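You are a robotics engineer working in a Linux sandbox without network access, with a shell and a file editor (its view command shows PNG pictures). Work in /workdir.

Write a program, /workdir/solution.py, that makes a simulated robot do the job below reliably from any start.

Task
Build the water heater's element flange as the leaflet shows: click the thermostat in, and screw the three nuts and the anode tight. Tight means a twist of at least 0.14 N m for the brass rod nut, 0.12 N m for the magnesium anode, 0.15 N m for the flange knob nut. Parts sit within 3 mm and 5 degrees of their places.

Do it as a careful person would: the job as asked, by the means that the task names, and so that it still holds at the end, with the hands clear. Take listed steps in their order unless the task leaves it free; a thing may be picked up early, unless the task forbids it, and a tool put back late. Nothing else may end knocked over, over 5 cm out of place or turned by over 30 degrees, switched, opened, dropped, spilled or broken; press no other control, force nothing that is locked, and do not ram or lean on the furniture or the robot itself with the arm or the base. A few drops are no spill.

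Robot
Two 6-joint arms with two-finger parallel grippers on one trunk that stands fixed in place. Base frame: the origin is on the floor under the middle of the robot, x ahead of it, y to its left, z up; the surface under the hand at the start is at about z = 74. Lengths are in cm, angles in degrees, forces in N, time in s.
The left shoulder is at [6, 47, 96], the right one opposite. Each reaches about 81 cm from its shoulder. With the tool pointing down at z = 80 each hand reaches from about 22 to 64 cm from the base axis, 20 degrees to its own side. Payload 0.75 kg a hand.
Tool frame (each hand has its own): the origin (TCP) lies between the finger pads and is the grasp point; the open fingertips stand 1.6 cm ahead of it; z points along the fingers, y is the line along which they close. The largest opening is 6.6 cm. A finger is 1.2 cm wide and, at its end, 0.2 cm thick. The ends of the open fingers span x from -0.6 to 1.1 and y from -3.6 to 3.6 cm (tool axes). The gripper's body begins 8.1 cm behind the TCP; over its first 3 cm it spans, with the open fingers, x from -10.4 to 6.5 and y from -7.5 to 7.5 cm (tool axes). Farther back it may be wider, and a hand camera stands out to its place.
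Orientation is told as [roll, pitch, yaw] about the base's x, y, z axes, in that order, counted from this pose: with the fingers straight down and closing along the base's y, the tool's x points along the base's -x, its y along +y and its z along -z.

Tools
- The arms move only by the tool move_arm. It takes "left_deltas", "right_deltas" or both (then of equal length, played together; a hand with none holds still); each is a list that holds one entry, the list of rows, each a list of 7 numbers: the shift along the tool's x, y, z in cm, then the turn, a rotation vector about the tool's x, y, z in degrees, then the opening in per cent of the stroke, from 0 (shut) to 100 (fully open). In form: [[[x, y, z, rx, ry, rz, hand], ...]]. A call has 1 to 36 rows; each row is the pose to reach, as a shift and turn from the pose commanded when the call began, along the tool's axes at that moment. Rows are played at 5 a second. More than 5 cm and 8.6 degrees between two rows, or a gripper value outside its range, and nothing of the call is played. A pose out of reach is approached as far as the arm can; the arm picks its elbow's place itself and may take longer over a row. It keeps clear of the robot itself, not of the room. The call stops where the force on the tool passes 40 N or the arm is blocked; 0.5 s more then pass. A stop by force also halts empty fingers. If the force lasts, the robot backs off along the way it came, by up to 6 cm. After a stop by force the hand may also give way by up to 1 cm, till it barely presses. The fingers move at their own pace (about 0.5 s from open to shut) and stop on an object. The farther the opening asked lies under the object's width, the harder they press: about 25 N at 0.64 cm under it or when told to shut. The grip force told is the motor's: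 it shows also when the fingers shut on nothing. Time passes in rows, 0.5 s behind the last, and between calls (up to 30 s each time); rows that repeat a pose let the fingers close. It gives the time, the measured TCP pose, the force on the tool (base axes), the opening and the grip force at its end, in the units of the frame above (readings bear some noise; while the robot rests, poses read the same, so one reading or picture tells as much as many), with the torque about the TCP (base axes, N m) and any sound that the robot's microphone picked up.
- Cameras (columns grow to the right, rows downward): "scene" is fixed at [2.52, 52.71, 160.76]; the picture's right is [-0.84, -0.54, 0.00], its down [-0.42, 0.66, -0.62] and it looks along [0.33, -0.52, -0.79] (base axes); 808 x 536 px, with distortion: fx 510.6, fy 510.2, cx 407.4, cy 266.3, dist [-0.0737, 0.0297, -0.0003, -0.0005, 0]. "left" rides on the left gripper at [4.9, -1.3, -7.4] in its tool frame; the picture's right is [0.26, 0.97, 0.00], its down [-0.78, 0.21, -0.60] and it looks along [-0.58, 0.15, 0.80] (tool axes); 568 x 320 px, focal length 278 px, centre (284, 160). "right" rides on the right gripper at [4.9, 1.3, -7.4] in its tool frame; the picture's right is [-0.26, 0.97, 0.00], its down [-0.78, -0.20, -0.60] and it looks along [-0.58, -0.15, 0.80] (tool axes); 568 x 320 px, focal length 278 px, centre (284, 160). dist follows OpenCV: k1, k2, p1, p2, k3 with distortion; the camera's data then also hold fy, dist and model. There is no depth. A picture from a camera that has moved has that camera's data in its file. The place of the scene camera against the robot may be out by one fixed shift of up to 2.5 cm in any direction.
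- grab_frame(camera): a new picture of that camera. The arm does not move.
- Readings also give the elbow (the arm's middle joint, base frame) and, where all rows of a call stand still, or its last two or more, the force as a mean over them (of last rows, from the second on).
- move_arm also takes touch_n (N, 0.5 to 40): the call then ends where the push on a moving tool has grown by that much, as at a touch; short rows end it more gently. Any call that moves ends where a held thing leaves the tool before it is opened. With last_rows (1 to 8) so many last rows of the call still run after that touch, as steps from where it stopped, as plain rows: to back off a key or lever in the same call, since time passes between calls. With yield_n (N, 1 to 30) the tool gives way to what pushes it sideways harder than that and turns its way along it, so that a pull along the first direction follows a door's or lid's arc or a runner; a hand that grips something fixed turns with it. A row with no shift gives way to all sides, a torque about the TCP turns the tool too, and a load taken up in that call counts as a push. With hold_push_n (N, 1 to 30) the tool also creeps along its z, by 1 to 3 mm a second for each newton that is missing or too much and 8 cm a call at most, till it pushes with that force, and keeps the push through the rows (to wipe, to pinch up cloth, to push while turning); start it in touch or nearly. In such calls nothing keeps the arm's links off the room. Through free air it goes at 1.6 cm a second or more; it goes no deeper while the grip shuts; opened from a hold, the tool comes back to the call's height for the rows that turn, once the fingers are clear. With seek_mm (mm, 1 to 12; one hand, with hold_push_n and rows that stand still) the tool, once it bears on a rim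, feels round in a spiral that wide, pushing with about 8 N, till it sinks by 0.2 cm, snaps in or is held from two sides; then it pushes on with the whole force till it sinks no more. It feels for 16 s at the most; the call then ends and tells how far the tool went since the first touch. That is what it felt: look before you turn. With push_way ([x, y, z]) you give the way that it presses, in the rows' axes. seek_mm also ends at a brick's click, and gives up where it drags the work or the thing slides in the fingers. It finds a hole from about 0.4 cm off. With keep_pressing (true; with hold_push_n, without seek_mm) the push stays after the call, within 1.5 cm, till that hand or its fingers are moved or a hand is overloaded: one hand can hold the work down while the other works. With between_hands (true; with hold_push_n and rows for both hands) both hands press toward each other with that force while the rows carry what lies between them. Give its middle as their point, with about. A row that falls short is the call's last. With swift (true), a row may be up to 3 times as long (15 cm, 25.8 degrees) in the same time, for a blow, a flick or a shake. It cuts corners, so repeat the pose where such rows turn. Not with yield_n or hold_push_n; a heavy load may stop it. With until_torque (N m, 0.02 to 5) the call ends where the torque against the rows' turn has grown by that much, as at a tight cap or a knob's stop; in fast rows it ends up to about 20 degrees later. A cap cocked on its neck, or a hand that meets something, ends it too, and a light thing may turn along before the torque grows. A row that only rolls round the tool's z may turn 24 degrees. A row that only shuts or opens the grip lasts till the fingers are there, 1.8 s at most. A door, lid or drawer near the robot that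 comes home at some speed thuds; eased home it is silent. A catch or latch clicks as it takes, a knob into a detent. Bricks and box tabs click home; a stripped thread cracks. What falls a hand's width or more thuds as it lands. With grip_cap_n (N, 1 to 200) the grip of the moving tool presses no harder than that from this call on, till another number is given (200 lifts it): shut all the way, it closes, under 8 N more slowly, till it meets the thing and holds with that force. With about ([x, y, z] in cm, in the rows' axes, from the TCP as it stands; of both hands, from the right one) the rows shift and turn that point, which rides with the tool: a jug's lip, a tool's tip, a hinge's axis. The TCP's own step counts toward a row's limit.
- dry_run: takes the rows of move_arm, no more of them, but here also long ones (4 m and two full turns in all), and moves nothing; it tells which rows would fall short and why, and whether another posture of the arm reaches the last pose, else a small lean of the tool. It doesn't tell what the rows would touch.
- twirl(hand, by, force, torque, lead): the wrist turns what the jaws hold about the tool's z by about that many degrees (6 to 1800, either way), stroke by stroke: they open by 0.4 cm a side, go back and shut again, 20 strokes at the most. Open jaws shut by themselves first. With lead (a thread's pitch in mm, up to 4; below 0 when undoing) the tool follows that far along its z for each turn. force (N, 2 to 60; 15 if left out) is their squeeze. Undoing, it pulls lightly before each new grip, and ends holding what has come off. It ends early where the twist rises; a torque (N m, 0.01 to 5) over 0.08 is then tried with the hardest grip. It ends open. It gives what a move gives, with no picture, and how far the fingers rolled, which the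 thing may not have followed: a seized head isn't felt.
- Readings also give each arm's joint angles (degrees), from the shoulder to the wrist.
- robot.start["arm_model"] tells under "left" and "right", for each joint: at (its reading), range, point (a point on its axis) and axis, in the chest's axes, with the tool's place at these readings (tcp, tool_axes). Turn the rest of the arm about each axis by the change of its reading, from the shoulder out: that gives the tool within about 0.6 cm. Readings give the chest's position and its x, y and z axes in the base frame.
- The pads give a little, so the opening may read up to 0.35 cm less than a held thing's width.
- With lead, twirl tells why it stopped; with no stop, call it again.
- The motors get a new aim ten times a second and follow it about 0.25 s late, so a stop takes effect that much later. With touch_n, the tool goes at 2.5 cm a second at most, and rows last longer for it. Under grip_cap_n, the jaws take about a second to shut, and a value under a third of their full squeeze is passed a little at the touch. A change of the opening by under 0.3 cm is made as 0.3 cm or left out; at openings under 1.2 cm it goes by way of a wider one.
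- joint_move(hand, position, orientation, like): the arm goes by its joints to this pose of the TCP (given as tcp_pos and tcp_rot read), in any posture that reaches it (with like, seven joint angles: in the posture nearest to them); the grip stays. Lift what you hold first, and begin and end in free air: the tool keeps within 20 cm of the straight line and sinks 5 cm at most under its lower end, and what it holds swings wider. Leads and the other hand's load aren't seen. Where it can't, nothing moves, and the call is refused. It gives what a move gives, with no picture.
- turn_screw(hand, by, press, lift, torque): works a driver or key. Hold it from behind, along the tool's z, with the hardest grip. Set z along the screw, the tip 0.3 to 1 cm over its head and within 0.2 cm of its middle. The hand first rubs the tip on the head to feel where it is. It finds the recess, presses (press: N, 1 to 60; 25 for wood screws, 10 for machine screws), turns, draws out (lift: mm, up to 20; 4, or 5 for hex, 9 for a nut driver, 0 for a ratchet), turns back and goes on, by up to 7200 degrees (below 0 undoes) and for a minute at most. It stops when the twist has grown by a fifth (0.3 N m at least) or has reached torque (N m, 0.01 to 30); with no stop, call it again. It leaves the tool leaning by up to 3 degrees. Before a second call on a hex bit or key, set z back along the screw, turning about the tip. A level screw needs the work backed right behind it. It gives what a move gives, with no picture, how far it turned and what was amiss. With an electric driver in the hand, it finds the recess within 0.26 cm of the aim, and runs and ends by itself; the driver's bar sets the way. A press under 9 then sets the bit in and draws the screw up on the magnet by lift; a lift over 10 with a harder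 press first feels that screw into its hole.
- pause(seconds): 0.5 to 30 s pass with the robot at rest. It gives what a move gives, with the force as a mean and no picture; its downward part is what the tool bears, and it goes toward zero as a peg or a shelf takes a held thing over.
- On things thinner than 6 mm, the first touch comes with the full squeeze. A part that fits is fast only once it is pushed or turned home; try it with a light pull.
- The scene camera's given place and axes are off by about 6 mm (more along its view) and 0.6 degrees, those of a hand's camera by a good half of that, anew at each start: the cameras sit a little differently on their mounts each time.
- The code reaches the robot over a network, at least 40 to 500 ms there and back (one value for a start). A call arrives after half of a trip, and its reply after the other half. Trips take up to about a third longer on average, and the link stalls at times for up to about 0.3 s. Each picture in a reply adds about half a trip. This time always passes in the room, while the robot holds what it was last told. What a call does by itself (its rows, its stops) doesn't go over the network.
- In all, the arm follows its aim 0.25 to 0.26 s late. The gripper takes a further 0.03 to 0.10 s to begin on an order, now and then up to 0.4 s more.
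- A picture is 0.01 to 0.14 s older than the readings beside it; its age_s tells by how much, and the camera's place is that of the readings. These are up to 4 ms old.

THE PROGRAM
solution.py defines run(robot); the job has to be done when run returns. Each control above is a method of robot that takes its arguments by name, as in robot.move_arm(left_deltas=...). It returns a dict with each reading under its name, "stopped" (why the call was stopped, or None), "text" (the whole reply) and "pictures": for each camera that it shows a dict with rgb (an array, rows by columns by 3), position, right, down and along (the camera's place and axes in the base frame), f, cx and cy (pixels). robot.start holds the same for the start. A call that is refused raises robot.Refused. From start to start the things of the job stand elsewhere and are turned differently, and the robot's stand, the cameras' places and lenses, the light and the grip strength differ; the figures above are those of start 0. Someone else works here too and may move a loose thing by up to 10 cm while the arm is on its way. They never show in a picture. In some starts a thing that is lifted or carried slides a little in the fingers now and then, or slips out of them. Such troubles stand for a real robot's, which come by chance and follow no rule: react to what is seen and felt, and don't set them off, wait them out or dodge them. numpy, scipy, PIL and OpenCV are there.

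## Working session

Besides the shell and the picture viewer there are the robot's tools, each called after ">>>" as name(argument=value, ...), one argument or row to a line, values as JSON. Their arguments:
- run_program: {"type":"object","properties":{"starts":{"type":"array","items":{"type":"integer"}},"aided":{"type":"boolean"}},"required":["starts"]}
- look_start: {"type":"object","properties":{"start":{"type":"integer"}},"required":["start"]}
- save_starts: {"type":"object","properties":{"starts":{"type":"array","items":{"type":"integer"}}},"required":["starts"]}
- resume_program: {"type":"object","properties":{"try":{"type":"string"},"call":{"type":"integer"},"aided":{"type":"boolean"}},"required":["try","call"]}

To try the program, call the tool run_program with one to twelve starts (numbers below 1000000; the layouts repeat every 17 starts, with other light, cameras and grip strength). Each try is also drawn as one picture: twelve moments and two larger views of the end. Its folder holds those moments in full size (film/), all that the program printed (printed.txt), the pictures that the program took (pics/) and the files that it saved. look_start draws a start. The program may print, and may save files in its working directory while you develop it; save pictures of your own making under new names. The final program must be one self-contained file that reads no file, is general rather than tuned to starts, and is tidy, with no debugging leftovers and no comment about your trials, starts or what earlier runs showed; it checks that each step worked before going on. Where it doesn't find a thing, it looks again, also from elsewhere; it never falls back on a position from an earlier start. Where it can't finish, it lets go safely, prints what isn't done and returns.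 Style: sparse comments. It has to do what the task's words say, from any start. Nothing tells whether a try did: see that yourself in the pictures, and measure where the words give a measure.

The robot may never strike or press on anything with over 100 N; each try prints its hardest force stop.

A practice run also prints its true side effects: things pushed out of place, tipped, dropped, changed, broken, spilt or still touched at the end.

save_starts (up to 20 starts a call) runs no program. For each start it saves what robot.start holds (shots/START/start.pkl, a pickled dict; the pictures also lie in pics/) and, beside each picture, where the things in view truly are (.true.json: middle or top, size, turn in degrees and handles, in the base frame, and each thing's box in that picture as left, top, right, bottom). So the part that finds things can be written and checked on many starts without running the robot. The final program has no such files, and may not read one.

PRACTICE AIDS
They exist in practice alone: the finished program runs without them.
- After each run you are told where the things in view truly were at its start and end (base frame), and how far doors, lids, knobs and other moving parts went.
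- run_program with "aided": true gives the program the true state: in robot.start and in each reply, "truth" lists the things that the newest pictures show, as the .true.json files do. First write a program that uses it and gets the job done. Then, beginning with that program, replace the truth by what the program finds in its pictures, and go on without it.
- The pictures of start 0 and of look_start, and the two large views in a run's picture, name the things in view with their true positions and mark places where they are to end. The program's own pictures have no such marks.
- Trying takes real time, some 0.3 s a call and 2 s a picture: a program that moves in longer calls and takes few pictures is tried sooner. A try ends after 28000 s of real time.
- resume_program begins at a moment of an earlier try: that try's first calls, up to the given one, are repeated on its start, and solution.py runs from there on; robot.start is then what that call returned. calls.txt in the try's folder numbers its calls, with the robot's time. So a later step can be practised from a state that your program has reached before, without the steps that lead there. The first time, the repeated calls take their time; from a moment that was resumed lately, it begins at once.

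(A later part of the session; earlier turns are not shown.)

```bash
cd /workdir && ls && wc -l src/* x_*.py && cat build.sh
```

```text
__pycache__
an1.py
an10.py
an11.py
an12.py
an13.py
an2.py
an20.py
an21.py
an22.py
an23.py
an24.py
an25.py
an26.py
an27.py
an3.py
an4.py
an5.py
an6.py
an7.py
an8.py
an9.py
build.sh
col0.py
dev.py
devl.py
exp1.py
geo.py
kin.py
lay.py
lg.py
lib0.py
mont.py
off.py
pics
runs
shots
solution.py
src
start0
sv.py
t1.py
t2.py
t3.py
t4.py
t5.py
t6.py
t7.py
tmp
x_all.py
x_blk.py
x_body.py
x_geo.py
x_ins.py
x_nut.py
x_part.py
x_set.py
x_survey.py
x_tools.py
x_turn.py
    91 src/00_head.py
   222 src/10_arm.py
   280 src/20_fit.py
    70 src/25_hand.py
   102 src/30_parts.py
   225 src/40_cell.py
   251 src/45_find.py
   126 src/50_grasp.py
   469 src/60_steps.py
    25 x_all.py
    30 x_blk.py
    16 x_body.py
    19 x_geo.py
    16 x_ins.py
    20 x_nut.py
    10 x_part.py
    22 x_set.py
    18 x_survey.py
   125 x_tools.py
    22 x_turn.py
  2159 total
#!/bin/bash
# [CK=runs/.../ck_x.pkl] build.sh [extra files]: concatenates src/*.py (and the extras) to solution.py
cd /workdir; cat src/*.py "$@" > solution.py
if [ $# -gt 0 ]; then if [ -n "$CK" ]; then echo "STATE='$(base64 -w0 $CK)'" >> solution.py; else echo "STATE=None" >> solution.py; fi; fi
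python -m py_compile solution.py && wc -l solution.py
```

```bash
cd /workdir && cat src/00_head.py src/10_arm.py
```

```text
"""Assembles the water heater's element flange in the order of its leaflet.

Lengths are in cm and angles in degrees. The arms are soft and their readings are
off by millimetres and degrees, so every part is steered by fitting its model to
the edges seen in the hand cameras.
"""
import functools
import itertools

import cv2
import numpy as np
from scipy.spatial import ConvexHull
from scipy.spatial.distance import cdist
from scipy.spatial.transform import Rotation

UP = np.array([0.0, 0.0, 1.0])
SIDES = ("left", "right")


def vec(*values):
    return np.array(values, float)


def unit(v):
    return v / np.maximum(np.linalg.norm(v, axis=-1, keepdims=True), 1e-9)


def turn(rotvec):
    return Rotation.from_rotvec(rotvec, degrees=True).as_matrix()


def rotvec(R):
    return Rotation.from_matrix(R).as_rotvec(degrees=True)


def rot_z(angle):
    c, s = np.cos(np.radians(angle)), np.sin(np.radians(angle))
    return np.array([[c, -s, 0], [s, c, 0], [0, 0, 1.0]])


def rot_y(angle):
    c, s = np.cos(np.radians(angle)), np.sin(np.radians(angle))
    return np.array([[c, 0, s], [0, 1.0, 0], [-s, 0, c]])


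def wrap(angle, period=360.0):
    return (angle + period / 2) % period - period / 2


def bearing(v):
    return np.degrees(np.arctan2(v[1], v[0]))


class Pose:
    def __init__(self, p=(0, 0, 0), R=None):
        self.p = np.array(p, float)
        self.R = np.eye(3) if R is None else np.array(R, float)

    def __matmul__(self, other):
        return Pose(self.p + self.R @ other.p, self.R @ other.R)

    def __call__(self, points):
        return np.asarray(points, float) @ self.R.T + self.p

    @property
    def inv(self):
        return Pose(-self.R.T @ self.p, self.R.T)

    @property
    def yaw(self):
        return bearing([self.R[0, 0] + self.R[1, 1], self.R[1, 0] - self.R[0, 1]])

    @property
    def lean(self):
        return np.degrees(np.arccos(np.clip(self.R[2, 2], -1, 1)))

    def shifted(self, d):
        return Pose(self.p + d, self.R)

    def turned(self, w, about=None):
        about, R = self.p if about is None else about, turn(w)
        return Pose(about + R @ (self.p - about), R @ self.R)

    def nudged(self, step):
        return Pose(self.p + step[:3], turn(step[3:]) @ self.R)

    def step_to(self, other):
        return np.r_[other.p - self.p, rotvec(other.R @ self.R.T)]

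    def toward(self, other, share):
        return self.nudged(self.step_to(other) * share)


# ---------------------------------------------------------------- the arms

DOWN = np.diag([-1.0, 1.0, -1.0])
UPPER_ARM, FOREARM, WRIST_TO_TCP = vec(5.955, 0, 30.0), 30.0, 19.97
JOINT_LOW, JOINT_HIGH = vec(-165, -95, 32, -160, 12, -165), vec(165, 66, 160, 160, 118, 165)
STIFFNESS, FRICTION = vec(2, 4, 4, 1, 1.8, 0.4), vec(0.15, 0.2, 0.18, 0.27, 0.2, 0.2)  # N m per degree, degrees
FULL_OPENING = 6.6


def tool_turn(heading, tilt):
    """Fingers tipped by tilt from straight down toward the heading, closing level."""
    return rot_z(heading) @ rot_y(-tilt) @ DOWN


class Trouble(Exception):
    """A step went wrong in a way that another attempt may mend."""


class Arm:
    """One arm in the frame of the work, with its errors, sag and friction learnt as it goes."""

    def __init__(self, robot, side):
        self.robot, self.side, self.sign = robot, side, -1 if side == "left" else 1
        self.shoulder = vec(*robot.start["chest position"]) + [6, -47 * self.sign, 0]
        self.base = Pose()
        # Joint offsets, then shift and turn of the stand, then of the camera on its mount.
        self.errors = np.zeros(18)
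        self.spread = np.r_[1.5, 1, 1, 3.5, 1.5, 2.5, 0.6, 0.6, 1.0, 0.4, 0.4, 0.6, [0.06] * 3, [0.15] * 3]
        # For each joint: sag beyond the model's, and the factor on the model's friction.
        self.drag_terms, self.drag_doubt = np.tile([0.0, 1.0], (6, 1)), np.tile(np.diag([0.06, 0.08]), (6, 1, 1))
        self.held, self.load, self.adrift, self.sightings, self.heard = None, 0.0, True, 0.3, ""
        self.grip = FULL_OPENING
        self.read(robot.start)
        self.mount = self.told_mount = self.reading.inv @ camera_pose(robot.start["pictures"][side])
        self.aim, self.way, self.command = self.q, np.zeros(6), self.reading

    def read(self, reply):
        angles = Rotation.from_euler("xyz", reply[self.side + "_tcp_rot"], degrees=True)
        self.reading = Pose(reply[self.side + "_tcp_pos"], angles.as_matrix() @ DOWN)
        self.q = self.angles(self.reading.shifted(-self.shoulder))
        self.opening, self.reply = reply[self.side + "_opening"], reply
        self.heard, self.fresh = self.heard + str(reply.get("heard") or ""), True

    def read_camera(self, picture):
        """Takes the joint angles from the camera's told place, which is steadier than the readings."""
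        told = camera_pose(picture)
        if self.fresh:
            self.sightings, self.fresh = self.sightings + 1, False
            self.told_mount = self.told_mount.toward(self.reading.inv @ told, 1 / self.sightings)
        self.q = self.angles((told @ self.told_mount.inv).shifted(-self.shoulder))

    def links(self, q):
        """Joint axes, elbow, wrist and tool pose, counted from the shoulder."""
        waist = rot_z(self.sign * q[0])
        elbow, forearm = waist @ rot_y(q[1]) @ UPPER_ARM, waist @ rot_y(q[1] + q[2])
        wrist, hand = elbow + FOREARM * forearm[:, 2], forearm @ rot_z(self.sign * q[3]) @ rot_y(q[4])
        axes = [self.sign * UP, waist[:, 1], waist[:, 1], self.sign * forearm[:, 2], hand[:, 1], self.sign * hand[:, 2]]
        return axes, elbow, wrist, Pose(wrist + WRIST_TO_TCP * hand[:, 2], hand @ rot_z(self.sign * q[5]))

    def angles(self, pose):
        wrist, upper = pose.p - WRIST_TO_TCP * pose.R[:, 2], np.linalg.norm(UPPER_ARM)
        bend = np.arccos(np.clip((wrist @ wrist - upper ** 2 - FOREARM ** 2) / (2 * upper * FOREARM), -1, 1))
        fall = np.arctan2(np.hypot(*wrist[:2]), wrist[2]) - np.arctan2(FOREARM * np.sin(bend), upper + FOREARM * np.cos(bend))
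        crank, waist = np.arctan2(UPPER_ARM[0], UPPER_ARM[2]), bearing(wrist)
        M = (rot_z(waist) @ rot_y(np.degrees(fall + bend))).T @ pose.R
        return vec(self.sign * waist, np.degrees(fall - crank), np.degrees(bend + crank), self.sign * bearing(M[:, 2]),
                   np.degrees(np.arccos(np.clip(M[2, 2], -1, 1))), self.sign * bearing([-M[2, 0], M[2, 1]]))

    def calibrate(self, errors):
        self.errors = errors
        self.stand = self.base.inv @ Pose(self.shoulder + errors[6:9], turn(errors[9:12]))
        self.eye = self.mount @ Pose(errors[12:15], turn(errors[15:]))

    def tool_at(self, q):
        return self.stand @ self.links(q + self.errors[:6])[3]

    @property
    def tool(self):
        return self.tool_at(self.q)

    pose, chain = tool, []  # so that a held part can ride on the arm like on a node

    def solve(self, pose):
        return self.angles(self.stand.inv @ pose) - self.errors[:6]

    def slack(self, q):
        """Degrees by which the joints keep off their limits and off full stretch."""
        return np.minimum(np.asarray(q) - JOINT_LOW, JOINT_HIGH - np.asarray(q)).min()

    def line(self, start, end, about=None):
        """Joint path along a straight line, or on an arc that keeps the point about on one."""
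        step = start.step_to(end)
        n = int(max(1, np.linalg.norm(step[:3]) / 1.5, np.linalg.norm(step[3:]) / 4))
        pivot = Pose() if about is None else Pose(start.inv(about))
        return [self.solve((start @ pivot).toward(end @ pivot, k / n) @ pivot.inv) for k in range(1, n + 1)]

    def levers(self, q):
        """The torque in N m on each joint for a newton along each axis at the tool."""
        axes, elbow, wrist, tool = self.links(q)
        return np.cross(axes, tool.p - [0 * elbow, 0 * elbow, elbow, wrist, wrist, wrist]) / 100

    def strained(self, q, force):
        """Where to aim so that the tool, kept at q, pushes with a force."""
        return q + self.levers(q) @ force / STIFFNESS

    def drag(self, q):
        """Sag and friction of the joints, which grow with the weight of the arm and its load."""
        lever, out = -self.levers(q)[:, 2], np.linalg.norm(self.links(q)[2][:2]) / 100
        upper = lever[1] - lever[2]
        weight = vec(0, 7.6 * upper + 7.5 * out + 3.7 * lever[1], 7.5 * (out - upper) + 3.7 * lever[2], 0, 0, 0)
        sag = 0.14 * weight + self.load * lever / STIFFNESS + self.drag_terms[:, 0]
        return sag, (FRICTION + 0.3 * np.abs(weight + self.load * lever) / STIFFNESS) * self.drag_terms[:, 1]

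    def order(self, q, lead=0.0):
        """The pose to command so that the joints come to q."""
        sag, friction = self.drag(q)
        return self.links(q - sag + lead * friction)[3].shifted(self.shoulder)

    def lose_track(self):
        self.aim, self.way, self.adrift, self.command = self.q, np.zeros(6), True, self.order(self.q)

    def anchor(self):
        """Gives the arm a known command; a stop leaves it with an unknown one."""
        self.lose_track()
        pose = self.command
        angles = Rotation.from_matrix(pose.R @ DOWN).as_euler("xyz", degrees=True)
        try:
            self.read(self.robot.joint_move(hand=self.side, position=pose.p.tolist(), orientation=angles.tolist()))
        except self.robot.Refused:
            pass
        self.adrift = False

    def play(self, path, pace=2.5, grip=None, rest=1, free=True, lead=1, **options):
        """Runs through joint positions at pace cm a row, leading each joint by its sag and friction."""
        if self.adrift and free:
            self.anchor()
        stations, since = [], self.aim
        for q in path:
            step = self.links(since)[3].step_to(self.links(q)[3])
            length = max(np.linalg.norm(step[:3]), np.linalg.norm(step[3:]) / 2.2, np.abs(q - since).max() / 3)
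            n = int(np.ceil(max(length / pace, 1e-3)))
            stations += [since + (q - since) * k / n for k in range(1, n + 1)]
            since = q
        self.grip = self.grip if grip is None else float(np.clip(grip, 0, FULL_OPENING))
        commands, run = [], np.zeros(6)
        for q in stations:
            move = q - self.aim
            run = np.where(move * run < 0, 0, run) + move
            self.aim, self.way = q, np.clip(self.way + move / 0.04, -1, 1)
            commands.append(self.order(q, lead * self.way))
        self.send(commands + commands[-1:] * rest, options)
        if free and not self.load:
            self.learn_drag(np.abs(run) > 1.0)

    def send(self, commands, options):
        poses = []
        for before, pose in zip([self.command] + commands, commands):
            step = before.step_to(pose)
            n = int(max(np.linalg.norm(step[:3]) / 4.8, np.linalg.norm(step[3:]) / 8.4)) + 1
            poses += [before.toward(pose, k / n) for k in range(1, n + 1)]
        for first in range(0, len(poses), 36):
            steps = [self.command.inv @ pose for pose in poses[first:first + 36]]
            rows = [np.r_[s.p, rotvec(s.R), 100 * self.grip / FULL_OPENING].round(4).tolist() for s in steps]
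            reply = self.robot.move_arm(**{self.side + "_deltas": [rows]}, **options)
            self.read(reply)
            self.command = poses[first + len(rows) - 1]
            if reply["stopped"]:
                self.lose_track()
                raise Trouble(f"the {self.side} arm stopped: {reply['stopped']}")

    def learn_drag(self, moved):
        """A Kalman step on each moved joint's sag and friction."""
        miss, friction = self.q - self.aim, self.drag(self.aim)[1] / self.drag_terms[:, 1]
        for j in np.flatnonzero(moved & (np.abs(miss) < 2)):
            P, h = self.drag_doubt[j] + np.diag([0.002, 0.001]), vec(1, -self.way[j] * friction[j])
            gain = P @ h / (h @ P @ h + 0.03 + 0.1 * miss[j] ** 2)
            self.drag_terms[j] = np.clip(self.drag_terms[j] + gain * miss[j], [-1, 0.3], [1, 2])
            self.drag_doubt[j] = P - np.outer(gain, h @ P)

    def glide(self, pose, **options):
        self.play(self.line(self.tool_at(self.aim), pose), **options)

    def slide(self, *offsets, rest=1, **options):
        """Shifts the command through offsets; the robot plays pure shifts more exactly than turns."""
        self.aim = self.solve(self.tool_at(self.aim).shifted(offsets[-1]))
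        self.send([self.command.shifted(self.stand.R.T @ d) for d in offsets + offsets[-1:] * rest], options)

    def come_down(self, pose):
        """The last short way down, less what the arm is off by so far."""
        miss = self.tool_at(self.aim).step_to(self.tool)
        self.glide(pose.nudged(-0.7 * miss), pace=0.35)
        high = self.tool.p[2] - pose.p[2]
        if high > 0.2:
            self.slide(-min(high, 0.5) * UP)

    def bear_down(self, force):
        self.play([self.strained(self.q, -force * UP)], rest=2, free=False)

    def relax(self):
        """Takes back what the command lies beyond the tool, so that the fingers bear on nothing."""
        self.play([self.q], free=False, lead=0)

    def settle(self, pose, tolerance, point, sway=1.0):
        """Comes down on a pose again and again, always by the same way, so that friction repeats itself."""
        goal, q = pose(point), self.solve(pose)
        lifted = q - np.r_[[0.4, 1.0, 1.4] + 2.6 * self.drag(q)[1][:3], 0, 0, 0]
        top = self.stand.R @ (self.links(lifted)[2] - self.links(q)[2]) * [sway, sway, 1]
        if np.abs(self.tool.step_to(pose)[3:]).max() > 0.6 or np.linalg.norm(self.tool(point) - goal) > 0.6:
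            self.play([self.solve(pose.shifted(0.5 * top)), self.solve(pose.shifted(0.05 * top))], pace=1.2)
        for share in (0.6, 1, 0.8):
            miss = self.tool(point) - goal
            if share != 0.6 and np.linalg.norm(miss * [1, 1, 0.3]) < tolerance:
                break
            self.slide(*(np.outer([1, 1, 0.6, 0.3, 0.1, 0], top) - share * miss))
            self.aim = q

    def squeeze(self, opening):
        """Opens or shuts the fingers while the arm stays as it is."""
        self.grip = float(np.clip(opening, 0, FULL_OPENING))
        self.slide(np.zeros(3))
```

```bash
cd /workdir && cat src/20_fit.py src/25_hand.py
```

```text
# ---------------------------------------------------------------- fitting models to pictures

# Colour mixes that rise toward the inside of a thing; "any" takes every edge.
TONES = {"dark": (-0.33, -0.34, -0.33), "light": (0.33, 0.34, 0.33), "red": (0.9, -1.1, 0.0),
         "blue": (-0.7, -0.3, 1.25), "brass": (0.7, 0.5, -1.6), "any": None}


class Solid:
    """An upright cylinder (r), box (r a pair) or regular prism (sides) of a model."""

    def __init__(self, x, y, z0, z1, r, tone="any", rims="top bottom side", sides=0, phase=0.0, hole=False):
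        self.centre, self.z0, self.z1, self.r = vec(x, y), z0, z1, r
        self.tone, self.rims, self.hole = tone, rims.split(), hole
        self.round = np.isscalar(r) and not sides
        if np.isscalar(r):
            a = np.radians(phase) + np.arange(sides or 20) * 2 * np.pi / (sides or 20)
            self.corners = self.centre + r * np.c_[np.cos(a), np.sin(a)]
        else:
            self.corners = self.centre + vec(*r) * [(1, 1), (-1, 1), (-1, -1), (1, -1)]
        run = np.roll(self.corners, -1, 0) - self.corners
        self.normals = unit(np.c_[run[:, 1], -run[:, 0], 0 * run[:, 0]])
        reach = (self.normals[:, :2] * self.corners).sum(1)
        self.planes = np.r_[np.c_[self.normals, 0.03 - reach], [[0, 0, 1, 0.03 - z1], [0, 0, -1, z0 + 0.03]]]

    def outline(self, eye, gap):
        """Rows of point, tangent, outward direction and rim number of the outline seen from eye."""
        if self.round:
            n = int(np.clip(2 * np.pi * self.r / gap, 10, 120))
            a = np.arange(n) * 2 * np.pi / n
            out = np.c_[np.cos(a), np.sin(a), 0 * a]
            ring = self.centre + self.r * out[:, :2]
            to_eye = eye[:2] - self.centre
            half = np.arccos(min(1.0, self.r / max(np.linalg.norm(to_eye), 1e-6)))
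            a = np.arctan2(to_eye[1], to_eye[0]) + vec(-half, half) if half else vec()
            post_out = np.c_[np.cos(a), np.sin(a), 0 * a]
            posts = self.centre + self.r * post_out[:, :2]
        else:
            ring, out = [], []
            for a, b, normal in zip(self.corners, np.roll(self.corners, -1, 0), self.normals):
                n = max(1, int(np.linalg.norm(b - a) / gap))
                ring += list(a + (b - a) * (np.arange(n)[:, None] + 1) / (n + 1))
                out += [normal] * n
            ring, out = np.array(ring), np.array(out)
            facing = ((eye[:2] - self.corners) * self.normals[:, :2]).sum(1) > 0
            edge = facing != np.roll(facing, 1)
            posts, post_out = self.corners[edge], unit(self.normals + np.roll(self.normals, 1, 0))[edge]
        front = ((eye[:2] - ring) * out[:, :2]).sum(1) > 0
        along = np.cross(UP, out)
        parts = [np.zeros((0, 10))]
        for number, name, z, up in ((0, "top", self.z1, 1), (1, "bottom", self.z0, -1)):
            face_seen = (eye[2] - z) * up > 0
            if self.hole:
                use, outward = np.full(len(ring), face_seen), out
            else:
                use, outward = front != face_seen, out + up * UP
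                if name == "top" and "face" in self.rims and face_seen:
                    use, outward = use | front, out
            if name in self.rims:
                parts.append(np.c_[ring, np.full(len(ring), z), along, outward, np.full(len(ring), number)][use])
        if "side" in self.rims and not self.hole:
            n = max(1, int((self.z1 - self.z0) / gap))
            z = self.z0 + (self.z1 - self.z0) * (np.arange(n) + 1) / (n + 1)
            for post, outward in zip(posts, post_out):
                parts.append(np.c_[np.tile(post, (n, 1)), z, np.tile(np.r_[UP, outward, 2], (n, 1))])
        return np.concatenate(parts)


def crossed(planes, eye, points):
    """Which sight lines from eye to points pass through the convex body with these planes."""
    a = planes[:, :3] @ eye + planes[:, 3]
    slope = (points - eye) @ planes[:, :3].T
    t = -a / np.where(np.abs(slope) < 1e-9, 1e-9, slope)
    enter = np.where(slope <= -1e-9, t, 0).max(1)
    leave = np.where(slope > -1e-9, t, 1).min(1)
    return np.maximum(enter, 0) < np.minimum(leave, 1)


class Node:
    """A camera or thing whose pose is refined; with a parent it rides on that node."""

    def __init__(self, pose, sigma=None, parent=None, solids=(), screens=()):
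        self.local, self.parent, self.solids = pose, parent, solids
        self.prior = pose
        self.info = self.cov = None
        if sigma is not None:
            sigma = np.asarray(sigma, float)
            self.info = np.linalg.inv(sigma) if sigma.ndim == 2 else np.diag(sigma ** -2.0)
        self.screens = [s.planes for s in solids if not s.hole] + list(screens)

    @property
    def pose(self):
        return self.parent.pose @ self.local if self.parent else self.local

    @property
    def chain(self):
        return ([self] if self.info is not None else []) + (self.parent.chain if self.parent else [])

    def local_of(self, pose):
        return self.parent.pose.inv @ pose if self.parent else pose

    def nudge(self, step):
        self.local = self.local_of(self.pose.nudged(step))

    def strain(self):
        return (self.parent.pose @ self.prior if self.parent else self.prior).step_to(self.pose)


def camera_pose(picture):
    axes = np.c_[picture["right"], picture["down"], picture["along"]]
    return Pose(picture["position"], Rotation.from_matrix(axes).as_matrix())


class View:
    def __init__(self, picture, node):
        self.node, self.rgb, self.screens, self.arm = node, np.asarray(picture["rgb"]), [], None
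        self.focal = vec(picture["f"], picture.get("fy", picture["f"]))
        self.middle = vec(picture["cx"], picture["cy"]) - 0.5
        self.dist = np.asarray(picture.get("dist", np.zeros(5)), float)
        self.size = vec(*self.rgb.shape[1::-1])
        smooth = cv2.GaussianBlur(self.rgb.astype(np.float32), (0, 0), 0.7)
        self.smooth = smooth * (130.0 / max(np.percentile(smooth[::4, ::4, 1], 70), 40.0))

    def project(self, points):
        c = self.node.pose.inv(points)
        u = c[..., :2] / np.maximum(c[..., 2:], 0.05)
        r2 = np.minimum((u ** 2).sum(-1, keepdims=True), 2.0)
        return u * (1 + self.dist[0] * r2 + self.dist[1] * r2 ** 2) * self.focal + self.middle

    def ray(self, pixels):
        u = d = (np.asarray(pixels, float) - self.middle) / self.focal
        for _ in range(5):
            r2 = (u ** 2).sum(-1, keepdims=True)
            u = d / (1 + self.dist[0] * r2 + self.dist[1] * r2 ** 2)
        return unit(np.concatenate([u, np.ones_like(u[..., :1])], -1)) @ self.node.pose.R.T

    def on_level(self, pixels, z):
        ray, eye = self.ray(pixels), self.node.pose.p
        return eye + ray * (z - eye[2]) / np.minimum(ray[..., 2:], -0.02)

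    def sample(self, pixels, image=None):
        flat = pixels.reshape(len(pixels), -1, 2).astype(np.float32)
        values = cv2.remap(self.smooth if image is None else image, flat, None, cv2.INTER_LINEAR,
                           borderMode=cv2.BORDER_REPLICATE)
        return values.reshape(pixels.shape[:-1] + values.shape[2:])

    def sees(self, points, nodes, border=4):
        pixels, pose = self.project(points), self.node.pose
        seen = ((pixels > border) & (pixels < self.size - 1 - border)).all(1) & (pose.inv(points)[:, 2] > 1)
        for node in nodes:
            if node.screens and seen.any():
                back = node.pose.inv
                eye, local = back(pose.p), back(points[seen])
                seen[seen] = ~np.any([crossed(planes, eye, local) for planes in node.screens], 0)
        return seen


class Edges:
    """The model edges that one view should show."""

    def __init__(self, view, things, screens, spacing=4.0):
        eye, rows = view.node.pose.p, [np.zeros((0, 13))]
        for i, thing in enumerate(things):
            pose = thing.pose
            local_eye = pose.inv(eye)
            for j, solid in enumerate(thing.solids):
                if solid.rims:
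                    far = np.linalg.norm(local_eye - np.r_[solid.centre, np.clip(local_eye[2], solid.z0, solid.z1)])
                    o = solid.outline(local_eye, max(far, 6.0) * spacing / view.focal[0])
                    labels = np.tile([i, j, list(TONES).index(solid.tone)], (len(o), 1))
                    rows.append(np.c_[pose(o[:, :3]), o[:, 3:6] @ pose.R.T, o[:, 6:9] @ pose.R.T, o[:, 9], labels])
        rows = np.concatenate(rows)
        rows = rows[view.sees(rows[:, :3], [*things, *screens, *view.screens])]
        self.view, self.things, self.points, self.outward = view, things, rows[:, :3], rows[:, 6:9]
        self.rim, self.thing, self.solid, self.tone = rows[:, 9:].T.astype(int)
        self.pixels = view.project(self.points)
        self.along = unit(view.project(self.points + 0.01 * rows[:, 3:6]) - self.pixels)
        normal = self.along[:, ::-1] * [1, -1]
        side = ((view.project(self.points + 0.01 * self.outward) - self.pixels) * normal).sum(1)
        self.normal = normal * np.where(side < 0, -1, 1)[:, None]

    def response(self, drop):
        """Edge strength from the fall in colour toward the outside, per sample and its tone."""
        strength = np.linalg.norm(drop, axis=-1) * 0.58
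        for number, mix in enumerate(TONES.values()):
            if mix:
                strength[self.tone == number] = drop[self.tone == number] @ np.float32(mix)
        return strength

    def match(self, reach):
        """Finds the best edge within reach pixels along each normal."""
        self.offset = self.strength = np.zeros(len(self.pixels))
        if not len(self.pixels):
            return self
        s = np.arange(-reach - 1.5, reach + 1.75, 0.5)
        line = self.pixels[:, None] + self.normal[:, None] * s[:, None]
        profile = sum(self.view.sample(line + self.along[:, None] * t) for t in (-1.3, 0, 1.3)) / 3
        r, s = self.response(profile[:, :-2] - profile[:, 2:]), s[1:-1]
        peak = (r[:, 1:-1] >= r[:, :-2]) & (r[:, 1:-1] > r[:, 2:]) & (r[:, 1:-1] > 0)
        value = np.where(peak, r[:, 1:-1] / (np.abs(r[:, 1:-1]) + 6) * np.exp(-(s[1:-1] / (reach + 0.5)) ** 2), 0)
        k, i = value.argmax(1) + 1, np.arange(len(r))
        a, b, c = r[i, k - 1], r[i, k], r[i, k + 1]
        self.offset = s[k] + 0.5 * np.clip(0.5 * (c - a) / np.maximum(2 * b - a - c, 1e-6), -0.5, 0.5)
        self.strength = np.where(value.max(1) > 0, b * b / (b * b + 16), 0)
        return self

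    def jacobian(self, nodes):
        """How each sample moves along its normal with the shift and turn of each node."""
        grad = np.stack([((self.view.project(self.points + 0.002 * e) - self.pixels) * self.normal).sum(1) / 0.002
                         for e in np.eye(3)], 1)
        J = np.zeros((len(grad), 6 * len(nodes)))
        for k, node in enumerate(nodes):
            sign = vec(*[node in thing.chain for thing in self.things])[self.thing] - (node in self.view.node.chain)
            lever = np.radians(np.cross(self.points - node.pose.p, grad))
            J[:, 6 * k:6 * k + 6] = np.c_[grad, lever] * sign[:, None]
        return J

    def support(self):
        """Count of the samples that lie on an edge, and of all; holes tell most and count double."""
        weight = 1 + vec(*[self.things[i].solids[j].hole for i, j in zip(self.thing, self.solid)])
        return vec(weight @ (self.strength * (np.abs(self.offset) < 1.1)), weight.sum())

    def best_shift(self, reach, rolls=(0,), mask=None):
        """The shift and roll of the samples in the picture that puts most of them on edges."""
        view, use = self.view, np.ones(len(self.pixels), bool) if mask is None else mask
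        if use.sum() < 6:
            return np.zeros(2), 0.0, 0.0
        soft = cv2.GaussianBlur(view.smooth, (0, 0), 1.0)
        gx, gy = cv2.Sobel(soft, -1, 1, 0, scale=0.125), cv2.Sobel(soft, -1, 0, 1, scale=0.125)
        steps = np.arange(-reach, reach + 0.1, 2.0 if reach > 14 else 1.0)
        shifts = np.stack(np.meshgrid(steps, steps), -1).reshape(-1, 2)
        centre, best = self.pixels[use].mean(0), (-1.0, None, None)
        for roll in rolls:
            spin = rot_z(roll)[:2, :2]
            at = ((self.pixels - centre) @ spin.T + centre)[:, None] + shifts
            normal = (self.normal @ spin.T).astype(np.float32)[:, None, None]
            dx, dy = view.sample(at, gx), view.sample(at, gy)
            r = self.response(-dx * normal[..., 0] - dy * normal[..., 1])
            r = np.maximum(r - 0.6 * np.linalg.norm(dx * normal[..., 1] - dy * normal[..., 0], axis=-1), 0)
            score = (r / (r + 3))[use].mean(0) * (1 - 0.15 * (shifts ** 2).sum(1) / reach ** 2)
            if score.max() > best[0]:
                best = (score.max(), shifts[score.argmax()], roll)
        return best[1], best[2], best[0]


def swing_camera(view, things, screens, reach, rolls=(0,)):
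    """Turns the camera so that the things' outlines fall roughly on their edges."""
    edges = Edges(view, things, screens, 7.0)
    shift, roll, score = edges.best_shift(reach, rolls)
    if score:
        centre = edges.pixels.mean(0)
        goal = (edges.pixels - centre) @ rot_z(roll)[:2, :2].T + centre + shift
        swing = Rotation.align_vectors(view.ray(edges.pixels), view.ray(goal))[0]
        view.node.nudge(np.r_[0, 0, 0, swing.as_rotvec(degrees=True)])
    return score


def refine(views, things, screens=(), reaches=(6, 4, 3, 2, 2)):
    """Moves all free nodes till the outlines lie on the pictures' edges; gives count and share of those found."""
    nodes = list(dict.fromkeys(n for owner in [v.node for v in views] + list(things) for n in owner.chain))
    for reach in reaches:
        found = [Edges(view, things, screens).match(reach) for view in views]
        J = np.concatenate([e.jacobian(nodes) for e in found])
        offset, strength = np.concatenate([e.offset for e in found]), np.concatenate([e.strength for e in found])
        prior = np.zeros((J.shape[1],) * 2)
        for k, node in enumerate(nodes):
            prior[6 * k:6 * k + 6, 6 * k:6 * k + 6] = node.info
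        pull, step = prior @ np.concatenate([node.strain() for node in nodes]), np.zeros(J.shape[1])
        for scale in vec(0.8, 0.5, 0.35, 0.25, 0.25) * reach:
            weight = 0.7 * strength / (1 + ((offset - J @ step) / scale) ** 2) ** 2
            H = J.T @ (J * weight[:, None]) + prior
            step = np.linalg.solve(H, J.T @ (weight * offset) - pull)
        cov = np.linalg.inv(H)
        for k in sorted(range(len(nodes)), key=lambda k: -len(nodes[k].chain)):
            nodes[k].nudge(step[6 * k:6 * k + 6])
            nodes[k].cov = cov[6 * k:6 * k + 6, 6 * k:6 * k + 6]
    refine.found = [Edges(view, things, screens).match(2) for view in views]
    hits, count = sum(edges.support() for edges in refine.found)
    return hits, hits / max(count, 1)


# ---------------------------------------------------------------- the shape of the hand

# Cross sections of a finger in the tool frame: z, then its span in x and in y from the opening.
FINGER = np.array([(1.7, -0.2, 0.8, 0.0, 0.2), (-1.3, -1.25, 1.4, 0.25, 1.5), (-3.2, -1.9, 2.2, 0.4, 2.3),
                   (-5.6, -2.8, 2.9, 0.5, 2.7), (-8.0, -2.2, 2.2, 0.0, 2.7)])
BODY_BOXES = (((-2.2, 2.2), (-7.5, 7.5), (-10.6, -8.1)), ((-10.4, -2), (-2.2, 2.2), (-14.5, -9.3)),
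              ((-3.5, 3), (-3.2, 3.2), (-24, -10)))


class FingerEdge:
    """A straight edge of a finger; it stands in for a solid when the camera is fitted to its hand."""
    tone, rims, hole, centre, z0, z1 = "dark", ["top"], True, vec(0, 0), 0, 0

    def __init__(self, a, b, outward):
        self.a, self.b, self.outward = a, b, outward

    def outline(self, eye, gap):
        n = int(np.linalg.norm(self.b - self.a) / gap)
        points = self.a + (self.b - self.a) * np.linspace(0.15, 0.85, n)[:, None]
        return np.c_[points, np.tile(np.r_[unit(self.b - self.a), self.outward, 0], (n, 1))]


def finger_edges(opening):
    edges = []
    for flip in (vec(1, 1, 1), vec(1, -1, 1)):
        a, b = vec(-0.21, opening / 2 + 0.03, 1.625) * flip, vec(0.79, opening / 2 + 0.07, 1.71) * flip
        edges += [FingerEdge(a, b, UP), FingerEdge(a, a + vec(-1.05, 0.285, -3) * flip, vec(-1, -1, 0) * flip),
                  FingerEdge(b, b + vec(0.47, 1.19, -2.5) * flip, vec(1, 1, 0) * flip)]
    return edges


def finger_corners(sections, opening, side):
    return [(x, side * (opening / 2 + y), z) for z, x0, x1, y0, y1 in sections for x in (x0, x1) for y in (y0, y1)]


def hand_screens(opening):
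    """Convex pieces of the hand that block a camera's sight."""
    pieces = [finger_corners(FINGER[k:k + 2], opening, side) for k in range(3) for side in (1, -1)]
    pieces += [list(itertools.product(*box)) for box in BODY_BOXES]
    return [np.unique(ConvexHull(p).equations.round(4), axis=0) - [0, 0, 0, 0.1] for p in pieces]


def hand_balls(opening, sign):
    """Balls (x, y, z, radius) that fill the hand, fine at the fingertips."""
    balls = []
    for z in (1.6, 1.1, 0.6, 0.0, -0.7, -1.5, -2.4, -3.4, -4.5, -5.6, -7.0):
        x0, x1, y0, y1 = (np.interp(-z, -FINGER[:, 0], column) for column in FINGER.T[1:])
        r = (y1 - y0) / 2
        for x in np.linspace(x0 + 0.8 * r, x1 - 0.8 * r, 3 if z > -1 else 4):
            balls += [(x, side * (opening / 2 + y0 + r), z, r) for side in (1, -1)]
    balls += [(x, y, -9.3, 1.5) for x in (-1.0, 1.0) for y in np.linspace(-6.4, 6.4, 8)]
    balls += [(-2.3, y, -9.6, 1.3) for y in np.linspace(-4.4, 4.4, 6)]
    balls += [(x, y, z, 1.4) for x, z in ((-4.8, -12.3), (-7.4, -11.9), (-9.3, -11), (-9.7, -12.6), (-7.5, -13.4)) for y in (-0.9, 0.9)]
    balls += [(-0.3, 0, z, 3.2) for z in np.arange(-12, -23, -2.5)]
    return np.array(balls + [(5.8, 1.5 * sign, -8.6, 1.4), (3.6, 1.2 * sign, -9, 0.8)])


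def fit_mount(arm, pictures):
    """Finds where the camera truly sits from the open fingers in its pictures."""
    camera = Node(arm.mount, [0.3, 0.3, 0.6, 0.3, 0.3, 0.3])
    views = [View(picture, camera) for picture in pictures]
    for view in views:
        view.smooth = np.clip(view.smooth, 30, 70) * 2
    hand = Node(Pose(), solids=finger_edges(arm.opening))
    if refine(views, [hand], reaches=(22, 16, 10, 6, 4, 3, 2))[1] > 0.5:
        arm.mount = camera.pose
    else:
        arm.spread[12:15] = 0.4
```

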